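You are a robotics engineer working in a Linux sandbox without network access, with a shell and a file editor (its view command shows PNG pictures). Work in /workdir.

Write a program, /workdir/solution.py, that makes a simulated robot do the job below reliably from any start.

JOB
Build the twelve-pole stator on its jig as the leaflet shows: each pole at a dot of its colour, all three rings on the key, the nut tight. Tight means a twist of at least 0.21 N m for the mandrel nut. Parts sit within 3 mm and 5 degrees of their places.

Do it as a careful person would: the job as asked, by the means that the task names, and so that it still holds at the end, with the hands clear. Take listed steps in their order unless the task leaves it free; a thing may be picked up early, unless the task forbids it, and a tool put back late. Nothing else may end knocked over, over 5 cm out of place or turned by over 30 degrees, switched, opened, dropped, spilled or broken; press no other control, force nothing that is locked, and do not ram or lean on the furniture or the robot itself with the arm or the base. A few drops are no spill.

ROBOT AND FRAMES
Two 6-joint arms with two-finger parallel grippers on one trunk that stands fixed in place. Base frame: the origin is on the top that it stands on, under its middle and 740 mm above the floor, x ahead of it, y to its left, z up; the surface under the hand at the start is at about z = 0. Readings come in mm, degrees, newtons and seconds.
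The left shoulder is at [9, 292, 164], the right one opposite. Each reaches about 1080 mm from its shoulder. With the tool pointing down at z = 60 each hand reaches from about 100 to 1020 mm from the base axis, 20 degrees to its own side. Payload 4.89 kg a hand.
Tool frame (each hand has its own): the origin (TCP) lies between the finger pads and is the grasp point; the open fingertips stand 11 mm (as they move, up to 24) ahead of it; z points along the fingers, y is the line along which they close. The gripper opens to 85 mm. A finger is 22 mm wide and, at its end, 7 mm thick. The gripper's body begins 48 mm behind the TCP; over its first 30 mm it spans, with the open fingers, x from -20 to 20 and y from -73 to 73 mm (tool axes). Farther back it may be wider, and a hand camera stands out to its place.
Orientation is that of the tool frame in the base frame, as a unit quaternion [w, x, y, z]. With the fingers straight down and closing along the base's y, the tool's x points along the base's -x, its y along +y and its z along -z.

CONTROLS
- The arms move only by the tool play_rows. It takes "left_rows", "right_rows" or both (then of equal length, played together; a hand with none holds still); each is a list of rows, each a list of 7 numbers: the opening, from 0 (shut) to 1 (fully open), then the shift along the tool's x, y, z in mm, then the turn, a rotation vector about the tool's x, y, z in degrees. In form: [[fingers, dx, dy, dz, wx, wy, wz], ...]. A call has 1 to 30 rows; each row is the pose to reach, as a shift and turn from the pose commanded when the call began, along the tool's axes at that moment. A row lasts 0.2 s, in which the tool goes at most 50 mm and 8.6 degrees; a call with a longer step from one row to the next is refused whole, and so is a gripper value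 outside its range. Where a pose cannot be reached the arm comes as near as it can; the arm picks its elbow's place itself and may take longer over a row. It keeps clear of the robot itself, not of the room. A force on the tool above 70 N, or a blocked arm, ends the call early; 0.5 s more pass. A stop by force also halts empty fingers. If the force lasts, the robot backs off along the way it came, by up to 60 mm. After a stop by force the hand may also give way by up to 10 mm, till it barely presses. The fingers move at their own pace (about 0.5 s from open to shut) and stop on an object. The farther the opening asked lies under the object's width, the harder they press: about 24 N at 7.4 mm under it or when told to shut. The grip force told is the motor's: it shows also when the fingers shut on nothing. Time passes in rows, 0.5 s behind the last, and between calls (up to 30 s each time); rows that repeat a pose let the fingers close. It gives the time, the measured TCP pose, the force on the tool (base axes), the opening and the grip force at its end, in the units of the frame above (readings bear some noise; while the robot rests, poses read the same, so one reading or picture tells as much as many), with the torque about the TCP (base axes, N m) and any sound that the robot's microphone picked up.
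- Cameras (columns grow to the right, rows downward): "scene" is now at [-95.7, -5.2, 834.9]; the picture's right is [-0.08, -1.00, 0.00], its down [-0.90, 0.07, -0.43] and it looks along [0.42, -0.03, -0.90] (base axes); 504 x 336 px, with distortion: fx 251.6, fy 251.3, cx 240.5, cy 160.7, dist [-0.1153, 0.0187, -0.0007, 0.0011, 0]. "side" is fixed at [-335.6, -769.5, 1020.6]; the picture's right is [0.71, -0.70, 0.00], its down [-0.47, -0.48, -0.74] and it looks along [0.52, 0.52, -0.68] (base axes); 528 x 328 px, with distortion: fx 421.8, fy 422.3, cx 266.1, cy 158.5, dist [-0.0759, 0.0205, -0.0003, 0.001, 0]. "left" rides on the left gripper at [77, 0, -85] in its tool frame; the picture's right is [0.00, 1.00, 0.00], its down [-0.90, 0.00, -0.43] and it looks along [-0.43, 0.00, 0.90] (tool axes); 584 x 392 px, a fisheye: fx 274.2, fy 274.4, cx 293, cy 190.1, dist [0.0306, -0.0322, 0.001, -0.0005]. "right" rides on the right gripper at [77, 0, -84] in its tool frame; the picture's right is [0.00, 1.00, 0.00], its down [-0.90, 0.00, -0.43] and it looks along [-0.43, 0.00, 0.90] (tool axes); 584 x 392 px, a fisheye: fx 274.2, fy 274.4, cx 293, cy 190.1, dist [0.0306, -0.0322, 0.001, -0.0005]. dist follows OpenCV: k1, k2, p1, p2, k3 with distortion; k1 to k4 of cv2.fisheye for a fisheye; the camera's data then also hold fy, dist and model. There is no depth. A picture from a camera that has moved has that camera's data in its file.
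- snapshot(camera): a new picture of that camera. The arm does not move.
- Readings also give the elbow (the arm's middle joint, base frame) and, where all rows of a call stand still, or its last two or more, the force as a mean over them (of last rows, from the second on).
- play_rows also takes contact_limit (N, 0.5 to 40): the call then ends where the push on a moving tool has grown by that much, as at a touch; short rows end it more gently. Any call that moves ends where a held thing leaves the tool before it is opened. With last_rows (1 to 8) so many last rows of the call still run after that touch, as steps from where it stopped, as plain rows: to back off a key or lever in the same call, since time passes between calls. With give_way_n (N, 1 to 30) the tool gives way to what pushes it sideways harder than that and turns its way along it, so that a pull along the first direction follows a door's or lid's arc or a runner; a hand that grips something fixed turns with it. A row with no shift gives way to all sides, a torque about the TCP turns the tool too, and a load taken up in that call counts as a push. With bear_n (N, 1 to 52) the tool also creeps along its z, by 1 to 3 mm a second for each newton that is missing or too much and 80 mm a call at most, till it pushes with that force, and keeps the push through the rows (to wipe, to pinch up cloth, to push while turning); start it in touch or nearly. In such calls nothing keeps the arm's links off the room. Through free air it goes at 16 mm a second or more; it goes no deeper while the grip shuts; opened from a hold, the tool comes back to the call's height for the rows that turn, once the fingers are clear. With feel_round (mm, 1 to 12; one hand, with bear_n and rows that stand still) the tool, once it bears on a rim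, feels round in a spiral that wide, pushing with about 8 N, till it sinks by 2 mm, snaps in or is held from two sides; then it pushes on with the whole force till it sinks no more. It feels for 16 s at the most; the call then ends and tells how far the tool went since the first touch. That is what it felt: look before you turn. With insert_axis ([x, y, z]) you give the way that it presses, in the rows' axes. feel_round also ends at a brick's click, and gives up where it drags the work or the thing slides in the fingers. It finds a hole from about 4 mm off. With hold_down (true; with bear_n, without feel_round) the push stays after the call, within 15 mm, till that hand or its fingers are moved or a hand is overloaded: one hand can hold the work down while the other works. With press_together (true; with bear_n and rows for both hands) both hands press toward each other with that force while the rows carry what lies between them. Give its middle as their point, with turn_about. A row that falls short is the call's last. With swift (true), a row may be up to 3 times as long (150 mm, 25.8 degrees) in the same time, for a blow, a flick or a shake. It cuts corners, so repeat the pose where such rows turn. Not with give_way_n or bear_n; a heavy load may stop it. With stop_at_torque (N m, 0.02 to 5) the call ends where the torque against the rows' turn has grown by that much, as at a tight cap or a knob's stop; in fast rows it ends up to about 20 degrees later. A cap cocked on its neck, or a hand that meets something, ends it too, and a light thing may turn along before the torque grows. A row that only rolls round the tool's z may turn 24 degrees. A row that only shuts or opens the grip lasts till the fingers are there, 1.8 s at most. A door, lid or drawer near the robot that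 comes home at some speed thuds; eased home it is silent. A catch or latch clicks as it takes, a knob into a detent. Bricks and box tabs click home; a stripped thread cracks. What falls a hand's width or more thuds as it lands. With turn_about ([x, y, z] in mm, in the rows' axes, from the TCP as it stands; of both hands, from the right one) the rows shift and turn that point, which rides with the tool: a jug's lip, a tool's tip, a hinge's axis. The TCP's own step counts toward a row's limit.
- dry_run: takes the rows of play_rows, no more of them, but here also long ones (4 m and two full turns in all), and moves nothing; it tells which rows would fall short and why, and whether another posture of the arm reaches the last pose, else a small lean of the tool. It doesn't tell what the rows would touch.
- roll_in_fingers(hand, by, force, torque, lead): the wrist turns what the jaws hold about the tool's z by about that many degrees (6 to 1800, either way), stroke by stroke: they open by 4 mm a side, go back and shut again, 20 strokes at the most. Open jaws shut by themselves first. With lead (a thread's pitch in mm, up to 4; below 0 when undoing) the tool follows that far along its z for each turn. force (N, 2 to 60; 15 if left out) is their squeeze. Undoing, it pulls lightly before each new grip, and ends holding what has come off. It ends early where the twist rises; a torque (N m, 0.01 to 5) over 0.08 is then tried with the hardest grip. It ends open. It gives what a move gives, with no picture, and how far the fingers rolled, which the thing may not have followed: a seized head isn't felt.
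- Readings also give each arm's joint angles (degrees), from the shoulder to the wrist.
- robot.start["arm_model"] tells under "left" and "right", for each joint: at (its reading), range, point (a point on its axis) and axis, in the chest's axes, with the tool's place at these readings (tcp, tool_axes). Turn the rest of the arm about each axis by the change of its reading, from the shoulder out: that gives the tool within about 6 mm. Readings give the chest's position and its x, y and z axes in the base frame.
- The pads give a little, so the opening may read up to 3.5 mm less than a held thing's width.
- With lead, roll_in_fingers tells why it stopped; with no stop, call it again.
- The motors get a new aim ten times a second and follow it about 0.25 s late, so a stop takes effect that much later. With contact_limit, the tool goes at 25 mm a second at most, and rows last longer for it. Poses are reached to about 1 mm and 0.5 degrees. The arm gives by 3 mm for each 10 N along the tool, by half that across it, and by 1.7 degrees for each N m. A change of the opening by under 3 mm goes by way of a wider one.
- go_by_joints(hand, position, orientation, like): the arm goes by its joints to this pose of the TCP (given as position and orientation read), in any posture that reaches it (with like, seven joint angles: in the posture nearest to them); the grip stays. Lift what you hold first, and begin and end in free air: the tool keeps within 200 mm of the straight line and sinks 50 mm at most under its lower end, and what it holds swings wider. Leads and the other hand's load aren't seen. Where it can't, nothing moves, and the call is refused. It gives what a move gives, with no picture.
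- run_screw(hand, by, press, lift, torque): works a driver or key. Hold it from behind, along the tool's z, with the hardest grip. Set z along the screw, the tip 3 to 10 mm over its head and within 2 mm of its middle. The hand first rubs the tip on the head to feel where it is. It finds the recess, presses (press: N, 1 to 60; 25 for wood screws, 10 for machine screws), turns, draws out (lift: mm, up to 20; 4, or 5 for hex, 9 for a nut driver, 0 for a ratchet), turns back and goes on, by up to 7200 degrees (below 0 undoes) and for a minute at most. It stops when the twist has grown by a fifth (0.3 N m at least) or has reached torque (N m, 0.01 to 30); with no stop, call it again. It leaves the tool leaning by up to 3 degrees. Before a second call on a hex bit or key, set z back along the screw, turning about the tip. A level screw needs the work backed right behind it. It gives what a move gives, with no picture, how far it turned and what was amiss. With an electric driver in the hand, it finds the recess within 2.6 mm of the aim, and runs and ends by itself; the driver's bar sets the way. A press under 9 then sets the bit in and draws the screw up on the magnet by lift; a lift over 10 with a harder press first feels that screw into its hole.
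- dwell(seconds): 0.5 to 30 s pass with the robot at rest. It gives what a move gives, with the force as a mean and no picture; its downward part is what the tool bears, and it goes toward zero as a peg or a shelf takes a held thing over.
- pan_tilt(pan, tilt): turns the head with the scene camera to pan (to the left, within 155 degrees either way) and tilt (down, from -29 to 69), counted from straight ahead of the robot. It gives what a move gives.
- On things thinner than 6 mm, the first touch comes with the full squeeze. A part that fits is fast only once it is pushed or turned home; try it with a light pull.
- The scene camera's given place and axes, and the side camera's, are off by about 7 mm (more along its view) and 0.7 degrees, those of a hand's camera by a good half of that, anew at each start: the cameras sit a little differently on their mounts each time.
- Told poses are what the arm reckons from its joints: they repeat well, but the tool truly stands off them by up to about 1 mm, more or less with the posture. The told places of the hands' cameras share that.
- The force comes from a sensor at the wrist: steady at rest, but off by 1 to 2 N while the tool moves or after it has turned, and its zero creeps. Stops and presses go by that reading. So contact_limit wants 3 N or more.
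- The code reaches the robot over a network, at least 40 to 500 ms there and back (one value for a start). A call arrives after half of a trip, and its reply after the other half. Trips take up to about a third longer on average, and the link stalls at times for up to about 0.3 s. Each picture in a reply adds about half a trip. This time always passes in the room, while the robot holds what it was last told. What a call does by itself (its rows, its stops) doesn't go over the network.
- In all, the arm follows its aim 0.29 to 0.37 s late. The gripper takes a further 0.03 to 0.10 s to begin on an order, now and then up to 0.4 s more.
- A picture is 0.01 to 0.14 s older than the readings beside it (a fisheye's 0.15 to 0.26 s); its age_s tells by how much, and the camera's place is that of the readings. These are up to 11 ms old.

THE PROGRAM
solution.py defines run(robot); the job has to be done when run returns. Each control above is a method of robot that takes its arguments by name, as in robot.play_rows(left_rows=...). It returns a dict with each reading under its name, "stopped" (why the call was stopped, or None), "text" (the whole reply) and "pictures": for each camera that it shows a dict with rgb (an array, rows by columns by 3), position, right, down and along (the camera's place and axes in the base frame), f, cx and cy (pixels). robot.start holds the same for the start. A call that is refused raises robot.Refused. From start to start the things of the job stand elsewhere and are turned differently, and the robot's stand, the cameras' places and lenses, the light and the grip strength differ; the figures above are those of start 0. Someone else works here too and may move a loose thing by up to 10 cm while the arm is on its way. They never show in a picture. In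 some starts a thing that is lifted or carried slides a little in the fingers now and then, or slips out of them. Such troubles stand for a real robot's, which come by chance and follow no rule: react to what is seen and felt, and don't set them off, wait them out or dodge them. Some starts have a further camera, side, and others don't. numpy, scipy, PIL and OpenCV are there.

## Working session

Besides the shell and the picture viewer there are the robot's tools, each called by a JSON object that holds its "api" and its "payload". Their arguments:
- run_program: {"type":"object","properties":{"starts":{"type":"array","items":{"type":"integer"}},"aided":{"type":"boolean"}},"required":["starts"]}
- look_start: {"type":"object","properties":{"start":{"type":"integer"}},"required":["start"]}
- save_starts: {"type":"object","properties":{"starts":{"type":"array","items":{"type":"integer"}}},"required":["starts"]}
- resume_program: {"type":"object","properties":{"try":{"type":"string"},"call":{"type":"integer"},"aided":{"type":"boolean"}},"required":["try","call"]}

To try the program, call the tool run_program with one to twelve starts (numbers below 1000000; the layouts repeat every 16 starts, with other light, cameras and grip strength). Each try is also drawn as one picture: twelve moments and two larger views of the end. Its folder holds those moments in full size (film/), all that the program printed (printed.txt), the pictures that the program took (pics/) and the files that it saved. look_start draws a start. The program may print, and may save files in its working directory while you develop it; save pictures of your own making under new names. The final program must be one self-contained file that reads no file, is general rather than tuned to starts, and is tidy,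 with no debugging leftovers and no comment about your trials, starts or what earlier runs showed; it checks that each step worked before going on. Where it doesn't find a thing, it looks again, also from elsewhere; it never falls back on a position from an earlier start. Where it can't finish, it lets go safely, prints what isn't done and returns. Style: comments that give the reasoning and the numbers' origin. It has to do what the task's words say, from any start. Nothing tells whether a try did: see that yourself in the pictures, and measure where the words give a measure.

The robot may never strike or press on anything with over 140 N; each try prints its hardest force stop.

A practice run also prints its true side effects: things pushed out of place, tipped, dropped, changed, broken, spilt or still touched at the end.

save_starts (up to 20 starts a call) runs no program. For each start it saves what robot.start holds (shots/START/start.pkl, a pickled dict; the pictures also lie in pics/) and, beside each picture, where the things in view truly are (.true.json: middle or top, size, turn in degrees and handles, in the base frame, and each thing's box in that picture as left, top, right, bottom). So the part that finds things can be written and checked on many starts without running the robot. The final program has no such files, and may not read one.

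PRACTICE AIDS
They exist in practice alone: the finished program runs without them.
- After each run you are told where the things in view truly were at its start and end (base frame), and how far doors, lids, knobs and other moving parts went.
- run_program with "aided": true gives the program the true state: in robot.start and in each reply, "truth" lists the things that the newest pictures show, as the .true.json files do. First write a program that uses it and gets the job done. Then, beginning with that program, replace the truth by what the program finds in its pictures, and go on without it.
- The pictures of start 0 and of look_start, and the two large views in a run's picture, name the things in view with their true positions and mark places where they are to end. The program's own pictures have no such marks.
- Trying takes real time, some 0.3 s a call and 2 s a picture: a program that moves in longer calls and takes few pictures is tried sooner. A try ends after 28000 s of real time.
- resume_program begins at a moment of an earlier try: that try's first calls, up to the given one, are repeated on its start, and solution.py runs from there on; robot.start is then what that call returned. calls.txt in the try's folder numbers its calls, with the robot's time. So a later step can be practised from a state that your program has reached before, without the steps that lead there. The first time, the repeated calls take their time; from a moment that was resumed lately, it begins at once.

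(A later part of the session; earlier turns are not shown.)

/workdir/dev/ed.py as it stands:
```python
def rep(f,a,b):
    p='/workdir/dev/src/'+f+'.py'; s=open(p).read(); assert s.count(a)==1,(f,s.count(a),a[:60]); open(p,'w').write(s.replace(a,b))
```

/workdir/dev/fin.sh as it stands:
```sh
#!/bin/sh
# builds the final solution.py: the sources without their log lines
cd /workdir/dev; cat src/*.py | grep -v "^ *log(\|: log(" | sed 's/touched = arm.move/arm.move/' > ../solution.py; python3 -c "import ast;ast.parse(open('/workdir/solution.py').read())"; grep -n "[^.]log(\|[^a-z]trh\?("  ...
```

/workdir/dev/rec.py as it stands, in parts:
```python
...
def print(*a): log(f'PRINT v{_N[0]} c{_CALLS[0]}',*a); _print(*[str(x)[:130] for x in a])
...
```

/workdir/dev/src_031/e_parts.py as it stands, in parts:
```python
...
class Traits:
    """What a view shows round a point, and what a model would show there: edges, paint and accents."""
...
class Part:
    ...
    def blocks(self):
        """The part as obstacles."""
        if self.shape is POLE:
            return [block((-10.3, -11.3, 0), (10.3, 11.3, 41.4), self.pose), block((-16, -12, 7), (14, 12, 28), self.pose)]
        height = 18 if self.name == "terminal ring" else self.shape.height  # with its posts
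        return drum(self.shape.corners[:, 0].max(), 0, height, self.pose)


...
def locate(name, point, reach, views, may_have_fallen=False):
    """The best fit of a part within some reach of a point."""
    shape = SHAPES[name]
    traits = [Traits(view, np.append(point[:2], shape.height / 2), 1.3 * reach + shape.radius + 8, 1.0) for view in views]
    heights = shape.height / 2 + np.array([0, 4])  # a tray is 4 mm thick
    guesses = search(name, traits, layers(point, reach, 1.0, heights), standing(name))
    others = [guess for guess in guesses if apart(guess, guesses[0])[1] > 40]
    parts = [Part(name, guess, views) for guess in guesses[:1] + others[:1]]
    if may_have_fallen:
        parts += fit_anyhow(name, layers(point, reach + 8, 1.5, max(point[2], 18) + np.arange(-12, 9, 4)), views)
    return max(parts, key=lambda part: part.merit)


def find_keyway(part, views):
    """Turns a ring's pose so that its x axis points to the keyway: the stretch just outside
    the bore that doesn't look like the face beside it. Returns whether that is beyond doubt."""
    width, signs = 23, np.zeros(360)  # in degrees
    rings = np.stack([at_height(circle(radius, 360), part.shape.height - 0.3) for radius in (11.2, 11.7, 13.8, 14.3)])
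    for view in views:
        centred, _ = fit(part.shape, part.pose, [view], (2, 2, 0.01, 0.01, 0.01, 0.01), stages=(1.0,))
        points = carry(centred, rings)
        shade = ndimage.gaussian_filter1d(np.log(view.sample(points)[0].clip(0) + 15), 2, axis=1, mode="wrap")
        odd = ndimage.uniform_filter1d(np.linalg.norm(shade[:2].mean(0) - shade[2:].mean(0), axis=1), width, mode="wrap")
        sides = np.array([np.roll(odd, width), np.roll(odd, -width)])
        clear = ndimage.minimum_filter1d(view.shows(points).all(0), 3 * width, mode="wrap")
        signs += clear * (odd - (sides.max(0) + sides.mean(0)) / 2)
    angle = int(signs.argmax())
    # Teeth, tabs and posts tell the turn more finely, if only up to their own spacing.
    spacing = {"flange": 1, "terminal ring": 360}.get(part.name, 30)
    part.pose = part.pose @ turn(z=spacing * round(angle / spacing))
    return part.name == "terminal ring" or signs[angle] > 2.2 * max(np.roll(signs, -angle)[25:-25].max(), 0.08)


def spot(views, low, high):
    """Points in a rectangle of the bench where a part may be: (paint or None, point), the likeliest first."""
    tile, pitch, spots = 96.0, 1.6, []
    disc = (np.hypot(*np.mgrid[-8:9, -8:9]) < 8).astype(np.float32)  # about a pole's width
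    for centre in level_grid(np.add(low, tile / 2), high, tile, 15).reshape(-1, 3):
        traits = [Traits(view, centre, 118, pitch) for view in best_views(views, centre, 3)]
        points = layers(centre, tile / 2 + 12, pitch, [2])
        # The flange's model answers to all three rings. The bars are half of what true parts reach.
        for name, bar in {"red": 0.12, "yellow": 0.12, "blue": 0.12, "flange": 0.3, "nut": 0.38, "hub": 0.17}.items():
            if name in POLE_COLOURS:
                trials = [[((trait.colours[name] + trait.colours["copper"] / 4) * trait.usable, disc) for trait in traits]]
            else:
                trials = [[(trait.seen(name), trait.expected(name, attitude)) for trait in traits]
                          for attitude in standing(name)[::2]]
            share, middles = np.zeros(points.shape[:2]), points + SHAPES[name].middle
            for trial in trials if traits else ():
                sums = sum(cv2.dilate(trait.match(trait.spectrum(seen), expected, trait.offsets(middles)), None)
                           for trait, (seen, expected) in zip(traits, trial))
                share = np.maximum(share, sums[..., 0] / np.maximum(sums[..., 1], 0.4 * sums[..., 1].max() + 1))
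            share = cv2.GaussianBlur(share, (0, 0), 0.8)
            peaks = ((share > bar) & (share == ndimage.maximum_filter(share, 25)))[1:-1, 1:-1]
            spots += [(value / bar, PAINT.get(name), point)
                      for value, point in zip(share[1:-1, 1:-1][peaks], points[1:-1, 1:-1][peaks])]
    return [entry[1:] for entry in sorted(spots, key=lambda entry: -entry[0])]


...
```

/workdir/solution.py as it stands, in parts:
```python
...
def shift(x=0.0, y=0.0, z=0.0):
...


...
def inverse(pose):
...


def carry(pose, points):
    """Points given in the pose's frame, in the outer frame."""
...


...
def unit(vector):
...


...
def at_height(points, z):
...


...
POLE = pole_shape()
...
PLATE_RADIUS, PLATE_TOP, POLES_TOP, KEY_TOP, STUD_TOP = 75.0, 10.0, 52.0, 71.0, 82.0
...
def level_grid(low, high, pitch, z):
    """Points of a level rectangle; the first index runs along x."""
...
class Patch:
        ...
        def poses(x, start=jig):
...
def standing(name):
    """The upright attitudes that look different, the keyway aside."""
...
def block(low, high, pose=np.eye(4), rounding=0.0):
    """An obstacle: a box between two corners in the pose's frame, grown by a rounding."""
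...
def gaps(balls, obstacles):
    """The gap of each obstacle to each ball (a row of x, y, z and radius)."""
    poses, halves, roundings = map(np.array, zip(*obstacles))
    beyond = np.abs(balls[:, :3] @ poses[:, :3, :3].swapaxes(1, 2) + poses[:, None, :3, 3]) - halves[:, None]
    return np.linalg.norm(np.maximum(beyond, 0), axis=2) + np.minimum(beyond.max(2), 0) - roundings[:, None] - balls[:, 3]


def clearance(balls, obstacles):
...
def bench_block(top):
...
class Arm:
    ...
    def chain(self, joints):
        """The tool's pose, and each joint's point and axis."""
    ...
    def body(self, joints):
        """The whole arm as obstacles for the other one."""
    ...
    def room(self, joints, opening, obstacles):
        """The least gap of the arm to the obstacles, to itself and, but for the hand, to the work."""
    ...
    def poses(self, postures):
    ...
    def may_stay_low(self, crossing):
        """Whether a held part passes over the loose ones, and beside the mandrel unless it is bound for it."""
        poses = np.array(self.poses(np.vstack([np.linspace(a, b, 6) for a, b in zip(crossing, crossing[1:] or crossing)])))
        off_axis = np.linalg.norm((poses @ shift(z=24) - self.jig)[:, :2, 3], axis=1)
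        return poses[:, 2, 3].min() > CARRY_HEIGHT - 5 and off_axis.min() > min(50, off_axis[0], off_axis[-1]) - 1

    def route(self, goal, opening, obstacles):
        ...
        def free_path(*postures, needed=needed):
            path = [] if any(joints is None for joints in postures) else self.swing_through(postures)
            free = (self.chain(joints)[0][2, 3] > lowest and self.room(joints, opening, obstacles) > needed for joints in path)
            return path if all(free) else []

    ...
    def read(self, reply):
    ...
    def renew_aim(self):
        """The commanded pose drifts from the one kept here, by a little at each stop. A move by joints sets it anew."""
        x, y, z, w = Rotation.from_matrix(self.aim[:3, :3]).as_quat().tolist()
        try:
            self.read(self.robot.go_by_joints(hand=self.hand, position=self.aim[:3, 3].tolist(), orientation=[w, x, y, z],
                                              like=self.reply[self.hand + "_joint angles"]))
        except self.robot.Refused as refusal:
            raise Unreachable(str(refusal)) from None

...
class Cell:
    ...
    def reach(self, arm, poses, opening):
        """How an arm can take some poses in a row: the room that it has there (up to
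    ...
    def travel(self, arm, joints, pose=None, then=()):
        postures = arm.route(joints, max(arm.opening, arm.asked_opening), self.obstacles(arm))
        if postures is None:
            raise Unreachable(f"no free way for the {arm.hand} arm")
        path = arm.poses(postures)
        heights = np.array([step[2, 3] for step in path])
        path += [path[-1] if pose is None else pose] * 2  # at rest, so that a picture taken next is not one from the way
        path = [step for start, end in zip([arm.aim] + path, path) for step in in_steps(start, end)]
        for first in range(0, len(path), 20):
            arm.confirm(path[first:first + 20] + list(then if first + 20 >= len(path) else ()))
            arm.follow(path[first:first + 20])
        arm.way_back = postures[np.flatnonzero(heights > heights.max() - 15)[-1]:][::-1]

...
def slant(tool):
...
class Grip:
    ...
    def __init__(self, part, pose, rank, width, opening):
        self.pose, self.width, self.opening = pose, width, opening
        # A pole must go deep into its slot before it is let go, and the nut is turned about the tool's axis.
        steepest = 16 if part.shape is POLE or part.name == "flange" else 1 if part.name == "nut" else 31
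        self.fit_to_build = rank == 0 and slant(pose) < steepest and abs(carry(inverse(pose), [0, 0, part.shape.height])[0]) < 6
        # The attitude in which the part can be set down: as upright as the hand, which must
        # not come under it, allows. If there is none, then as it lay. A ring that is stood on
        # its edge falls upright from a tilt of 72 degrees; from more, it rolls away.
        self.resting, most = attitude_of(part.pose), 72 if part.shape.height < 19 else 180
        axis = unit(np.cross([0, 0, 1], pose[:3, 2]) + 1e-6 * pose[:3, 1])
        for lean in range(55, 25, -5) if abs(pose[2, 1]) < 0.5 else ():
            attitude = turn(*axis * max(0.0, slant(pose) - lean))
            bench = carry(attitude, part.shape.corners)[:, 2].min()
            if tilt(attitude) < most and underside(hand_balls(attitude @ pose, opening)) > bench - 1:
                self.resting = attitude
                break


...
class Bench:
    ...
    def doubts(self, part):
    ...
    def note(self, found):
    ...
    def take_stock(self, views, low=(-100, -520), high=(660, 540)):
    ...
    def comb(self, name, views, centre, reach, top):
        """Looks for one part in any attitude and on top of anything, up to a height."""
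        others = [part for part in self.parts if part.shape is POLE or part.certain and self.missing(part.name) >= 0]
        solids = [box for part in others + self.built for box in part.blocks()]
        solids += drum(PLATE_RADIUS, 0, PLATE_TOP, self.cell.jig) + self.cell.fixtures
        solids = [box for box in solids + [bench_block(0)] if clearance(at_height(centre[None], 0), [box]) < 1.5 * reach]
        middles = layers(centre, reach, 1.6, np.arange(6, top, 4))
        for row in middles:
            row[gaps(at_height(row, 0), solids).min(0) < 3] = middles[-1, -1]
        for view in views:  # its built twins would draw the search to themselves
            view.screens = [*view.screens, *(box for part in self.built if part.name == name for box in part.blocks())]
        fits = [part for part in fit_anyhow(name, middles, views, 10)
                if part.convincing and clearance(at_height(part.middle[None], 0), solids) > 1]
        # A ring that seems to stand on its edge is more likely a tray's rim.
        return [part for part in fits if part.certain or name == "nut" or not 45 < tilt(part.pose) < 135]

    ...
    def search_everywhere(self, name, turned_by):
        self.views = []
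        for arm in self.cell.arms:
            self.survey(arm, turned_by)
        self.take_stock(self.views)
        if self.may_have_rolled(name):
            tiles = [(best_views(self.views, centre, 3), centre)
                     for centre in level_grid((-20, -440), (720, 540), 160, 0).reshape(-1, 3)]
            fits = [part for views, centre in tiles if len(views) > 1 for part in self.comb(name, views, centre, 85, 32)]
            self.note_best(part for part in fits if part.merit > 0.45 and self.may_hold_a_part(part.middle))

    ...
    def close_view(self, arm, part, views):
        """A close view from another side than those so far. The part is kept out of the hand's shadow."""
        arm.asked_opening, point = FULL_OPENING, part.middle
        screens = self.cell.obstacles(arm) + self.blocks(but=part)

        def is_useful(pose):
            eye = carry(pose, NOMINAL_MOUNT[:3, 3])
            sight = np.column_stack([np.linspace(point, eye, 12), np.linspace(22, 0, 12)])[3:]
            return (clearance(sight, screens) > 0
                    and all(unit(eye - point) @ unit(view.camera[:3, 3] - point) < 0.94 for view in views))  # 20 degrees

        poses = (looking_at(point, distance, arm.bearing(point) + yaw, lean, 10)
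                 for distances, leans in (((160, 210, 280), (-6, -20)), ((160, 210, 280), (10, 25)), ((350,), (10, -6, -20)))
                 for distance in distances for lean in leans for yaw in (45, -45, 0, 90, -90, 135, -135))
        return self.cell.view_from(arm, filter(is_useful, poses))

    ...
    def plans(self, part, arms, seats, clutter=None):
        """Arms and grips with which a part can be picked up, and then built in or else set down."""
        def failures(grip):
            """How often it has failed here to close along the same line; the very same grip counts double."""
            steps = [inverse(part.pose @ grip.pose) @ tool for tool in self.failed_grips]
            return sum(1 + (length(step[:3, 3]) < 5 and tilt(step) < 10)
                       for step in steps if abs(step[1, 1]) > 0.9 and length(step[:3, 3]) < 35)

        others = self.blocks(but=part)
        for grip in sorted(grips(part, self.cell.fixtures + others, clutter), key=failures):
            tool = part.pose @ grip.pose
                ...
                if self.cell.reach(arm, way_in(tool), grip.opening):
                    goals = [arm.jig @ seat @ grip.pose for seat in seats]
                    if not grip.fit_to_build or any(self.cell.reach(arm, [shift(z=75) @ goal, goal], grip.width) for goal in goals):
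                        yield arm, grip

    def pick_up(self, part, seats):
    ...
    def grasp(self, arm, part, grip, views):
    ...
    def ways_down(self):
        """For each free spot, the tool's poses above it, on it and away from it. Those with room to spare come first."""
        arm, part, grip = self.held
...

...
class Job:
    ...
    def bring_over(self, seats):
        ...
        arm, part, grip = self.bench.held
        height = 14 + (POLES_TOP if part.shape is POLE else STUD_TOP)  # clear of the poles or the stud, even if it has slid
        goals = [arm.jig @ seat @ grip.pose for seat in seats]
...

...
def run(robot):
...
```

```bash
cd /workdir/dev && cp ../solution.py /tmp/before.py && python3 - <<'E'
from ed import rep
rep('e_parts','''            return [block((-10.3, -11.3, 0), (10.3, 11.3, 41.4), self.pose), block((-16, -12, 7), (14, 12, 28), self.pose)]''',
'''            return [block((-10.3, -11.3, 0), (10.3, 11.3, 41.4), self.pose),
                    block((-16, -12, 7), (14, 12, 28), self.pose)]''')
rep('e_parts','''    traits = [Traits(view, np.append(point[:2], shape.height / 2), 1.3 * reach + shape.radius + 8, 1.0) for view in views]''',
'''    traits = [Traits(view, np.append(point[:2], shape.height / 2), 1.3 * reach + shape.radius + 8, 1.0)
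              for view in views]''')
rep('e_parts','''        odd = ndimage.uniform_filter1d(np.linalg.norm(shade[:2].mean(0) - shade[2:].mean(0), axis=1), width, mode="wrap")''',
'''        odd = ndimage.uniform_filter1d(np.linalg.norm(shade[:2].mean(0) - shade[2:].mean(0), axis=1),
                                       width, mode="wrap")''')
rep('e_parts','''                trials = [[((trait.colours[name] + trait.colours["copper"] / 4) * trait.usable, disc) for trait in traits]]''',
'''                trials = [[((trait.colours[name] + trait.colours["copper"] / 4) * trait.usable, disc)
                           for trait in traits]]''')
rep('f_arm','''    return np.linalg.norm(np.maximum(beyond, 0), axis=2) + np.minimum(beyond.max(2), 0) - roundings[:, None] - balls[:, 3]''',
'''    return (np.linalg.norm(np.maximum(beyond, 0), axis=2) + np.minimum(beyond.max(2), 0)
            - roundings[:, None] - balls[:, 3])''')
rep('f_arm','''        poses = np.array(self.poses(np.vstack([np.linspace(a, b, 6) for a, b in zip(crossing, crossing[1:] or crossing)])))''',
'''        poses = np.array(self.poses(np.vstack([np.linspace(a, b, 6)
                                               for a, b in zip(crossing, crossing[1:] or crossing)])))''')
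rep('f_arm','''            free = (self.chain(joints)[0][2, 3] > lowest and self.room(joints, opening, obstacles) > needed for joints in path)''',
'''            free = (self.chain(joints)[0][2, 3] > lowest and self.room(joints, opening, obstacles) > needed
                    for joints in path)''')
rep('f_arm','''            self.read(self.robot.go_by_joints(hand=self.hand, position=self.aim[:3, 3].tolist(), orientation=[w, x, y, z],
                                              like=self.reply[self.hand + "_joint angles"]))''',
'''            self.read(self.robot.go_by_joints(hand=self.hand, position=self.aim[:3, 3].tolist(),
                                              orientation=[w, x, y, z], like=self.reply[self.hand + "_joint angles"]))''')
rep('g_cell','''  # at rest, so that a picture taken next is not one from the way''','''  # at rest, so that the next picture is not one from the way''')
rep('h_grips','''        self.fit_to_build = rank == 0 and slant(pose) < steepest and abs(carry(inverse(pose), [0, 0, part.shape.height])[0]) < 6''',
'''        self.fit_to_build = (rank == 0 and slant(pose) < steepest
                             and abs(carry(inverse(pose), [0, 0, part.shape.height])[0]) < 6)''')
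rep('i_bench','''        solids = [box for box in solids + [bench_block(0)] if clearance(at_height(centre[None], 0), [box]) < 1.5 * reach]''',
'''        solids = [box for box in solids + [bench_block(0)]
                  if clearance(at_height(centre[None], 0), [box]) < 1.5 * reach]''')
rep('i_bench','''            fits = [part for views, centre in tiles if len(views) > 1 for part in self.comb(name, views, centre, 85, 32)]''',
'''            fits = [part for views, centre in tiles if len(views) > 1
                    for part in self.comb(name, views, centre, 85, 32)]''')
rep('i_bench','''            return (clearance(sight, screens) > 0
                    and all(unit(eye - point) @ unit(view.camera[:3, 3] - point) < 0.94 for view in views))  # 20 degrees''',
'''            return (clearance(sight, screens) > 0  # and at least 20 degrees from each earlier line of sight
                    and all(unit(eye - point) @ unit(view.camera[:3, 3] - point) < 0.94 for view in views))''')
rep('i_bench','''                 for distances, leans in (((160, 210, 280), (-6, -20)), ((160, 210, 280), (10, 25)), ((350,), (10, -6, -20)))''',
'''                 for distances, leans in (((160, 210, 280), (-6, -20)), ((160, 210, 280), (10, 25)),
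                                          ((350,), (10, -6, -20)))''')
rep('i_bench','''                    if not grip.fit_to_build or any(self.cell.reach(arm, [shift(z=75) @ goal, goal], grip.width) for goal in goals):''',
'''                    if not grip.fit_to_build or any(self.cell.reach(arm, [shift(z=75) @ goal, goal], grip.width)
                                                    for goal in goals):''')
rep('i_bench','''"""For each free spot, the tool's poses above it, on it and away from it. Those with room to spare come first."""''','''"""For each free spot, the tool's poses above it, on it and away from it. The roomy ones come first."""''')
rep('j_job','''        height = 14 + (POLES_TOP if part.shape is POLE else STUD_TOP)  # clear of the poles or the stud, even if it has slid''',
'''        height = 14 + (POLES_TOP if part.shape is POLE else STUD_TOP)  # clear of them even if the part has slid''')
E
sed -i 's/for trial in trials if traits else ():/for pairs in templates if traits else ():/; s/trials = \[\[/templates = [[/; s/in zip(traits, trial))/in zip(traits, pairs))/' src/e_parts.py
sed -n 243,260p src/e_parts.py
```

```text
    for centre in level_grid(np.add(low, tile / 2), high, tile, 15).reshape(-1, 3):
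        traits = [Traits(view, centre, 118, pitch) for view in best_views(views, centre, 3)]
        points = layers(centre, tile / 2 + 12, pitch, [2])
        # The flange's model answers to all three rings. The bars are half of what true parts reach.
        for name, bar in {"red": 0.12, "yellow": 0.12, "blue": 0.12, "flange": 0.3, "nut": 0.38, "hub": 0.17}.items():
            if name in POLE_COLOURS:
                templates = [[((trait.colours[name] + trait.colours["copper"] / 4) * trait.usable, disc)
                           for trait in traits]]
            else:
                templates = [[(trait.seen(name), trait.expected(name, attitude)) for trait in traits]
                          for attitude in standing(name)[::2]]
            share, middles = np.zeros(points.shape[:2]), points + SHAPES[name].middle
            for pairs in templates if traits else ():
                sums = sum(cv2.dilate(trait.match(trait.spectrum(seen), expected, trait.offsets(middles)), None)
                           for trait, (seen, expected) in zip(traits, pairs))
                share = np.maximum(share, sums[..., 0] / np.maximum(sums[..., 1], 0.4 * sums[..., 1].max() + 1))
            share = cv2.GaussianBlur(share, (0, 0), 0.8)
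            peaks = ((share > bar) & (share == ndimage.maximum_filter(share, 25)))[1:-1, 1:-1]
```

```bash
cd /workdir/dev && python3 - <<'E'
from ed import rep
rep('e_parts','''disc)
                           for trait in traits]]''','''disc)
                              for trait in traits]]''')
rep('e_parts','''for trait in traits]
                          for attitude in standing(name)[::2]]''','''for trait in traits]
                             for attitude in standing(name)[::2]]''')
rep('d_jig','''    grid = level_grid((0, -400), (600, 400), pitch, PLATE_TOP)''','''    grid = level_grid((0, -400), (600, 400), pitch, PLATE_TOP)  # the bench in front of the robot''')
rep('f_arm','''    """Balls that stand for fingers, palm, wrist and camera."""''','''    """Balls that stand for fingers, palm, wrist and camera, sized from pictures of the hand."""''')
rep('f_arm','''        """The tool's pose and the links as (start, end, radius), from the foot outward."""''','''        """The tool's pose and the links as (start, end, radius), from the foot outward. Radii are from pictures."""''')
rep('f_arm','''OPEN_BENCH = np.array([300.0, 1.0])''','''OPEN_BENCH = np.array([300.0, 1.0])  # midway between the robot and the leaflet''')
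rep('i_bench','''    def take_stock(self, views, low=(-100, -520), high=(660, 540)):
''','''    def take_stock(self, views, low=(-100, -520), high=(660, 540)):
        """Notes the parts in a rectangle; by default that is the whole bench up to the next job's kit."""
''')
rep('i_bench','''    def doubts(self, part):
''','''    def doubts(self, part):
        """How often a step has failed at the part's place."""
''')
rep('i_bench','''    def note(self, found):
''','''    def note(self, found):
        """Adds parts to the list. No two stand closer than 20 mm, so any that near are replaced."""
''')
rep('i_bench','''    def pick_up(self, part, seats):
''','''    def pick_up(self, part, seats):
        """Looks closely at a part and takes it with the best grip that either arm can get to."""
''')
rep('i_bench','''    def grasp(self, arm, part, grip, views):
''','''    def grasp(self, arm, part, grip, views):
        """From the hover: a last look, since someone may have moved the part, then down, shut and up."""
''')
rep('j_job','''class Job:
''','''class Job:
    """Takes the leaflet's steps in their order."""

''')
rep('g_cell','''    def travel(self, arm, joints, pose=None, then=()):
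''','''    def travel(self, arm, joints, pose=None, then=()):
        """Plays a free path to a posture; each stretch is first put to the robot as a dry run."""
''')
E
sh fin.sh; cd ..; python3 - <<'E'
import ast
def norm(p):
    t=ast.parse(open(p).read())
    for n in ast.walk(t):
        if isinstance(n,(ast.FunctionDef,ast.ClassDef,ast.Module)) and ast.get_docstring(n): n.body=n.body[1:] or [ast.Pass()]
    return ast.unparse(t).split('\n')
import difflib
print('\n'.join(l for l in difflib.unified_diff(norm('/tmp/before.py'),norm('solution.py'),lineterm='',n=0)))
E
awk 'length>120' solution.py; grep -n -i "start [0-9]\|trial\|run [0-9]\|debug\|TODO\|truth\|open(" solution.py; grep -n "print(" solution.py
```

```text
--- 
+++ 
@@ -668 +668 @@
-                trials = [[((trait.colours[name] + trait.colours['copper'] / 4) * trait.usable, disc) for trait in traits]]
+                templates = [[((trait.colours[name] + trait.colours['copper'] / 4) * trait.usable, disc) for trait in traits]]
@@ -670 +670 @@
-                trials = [[(trait.seen(name), trait.expected(name, attitude)) for trait in traits] for attitude in standing(name)[::2]]
+                templates = [[(trait.seen(name), trait.expected(name, attitude)) for trait in traits] for attitude in standing(name)[::2]]
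@@ -672,2 +672,2 @@
-            for trial in trials if traits else ():
-                sums = sum((cv2.dilate(trait.match(trait.spectrum(seen), expected, trait.offsets(middles)), None) for trait, (seen, expected) in zip(traits, trial)))
+            for pairs in templates if traits else ():
+                sums = sum((cv2.dilate(trait.match(trait.spectrum(seen), expected, trait.offsets(middles)), None) for trait, (seen, expected) in zip(traits, pairs)))
1987:                print(f"checking the poles: {setback}")
2011:                print(f"{name}: {setback}")
2190:            print(f"{part.name}: it has left its seat")
2235:                print(f"withdrawing: {setback}")
2243:        print(f"Stopped: {reason}.")
2246:    print("Not built in: " + ", ".join(left) if left else "The stator is built and its nut is tight.")
```

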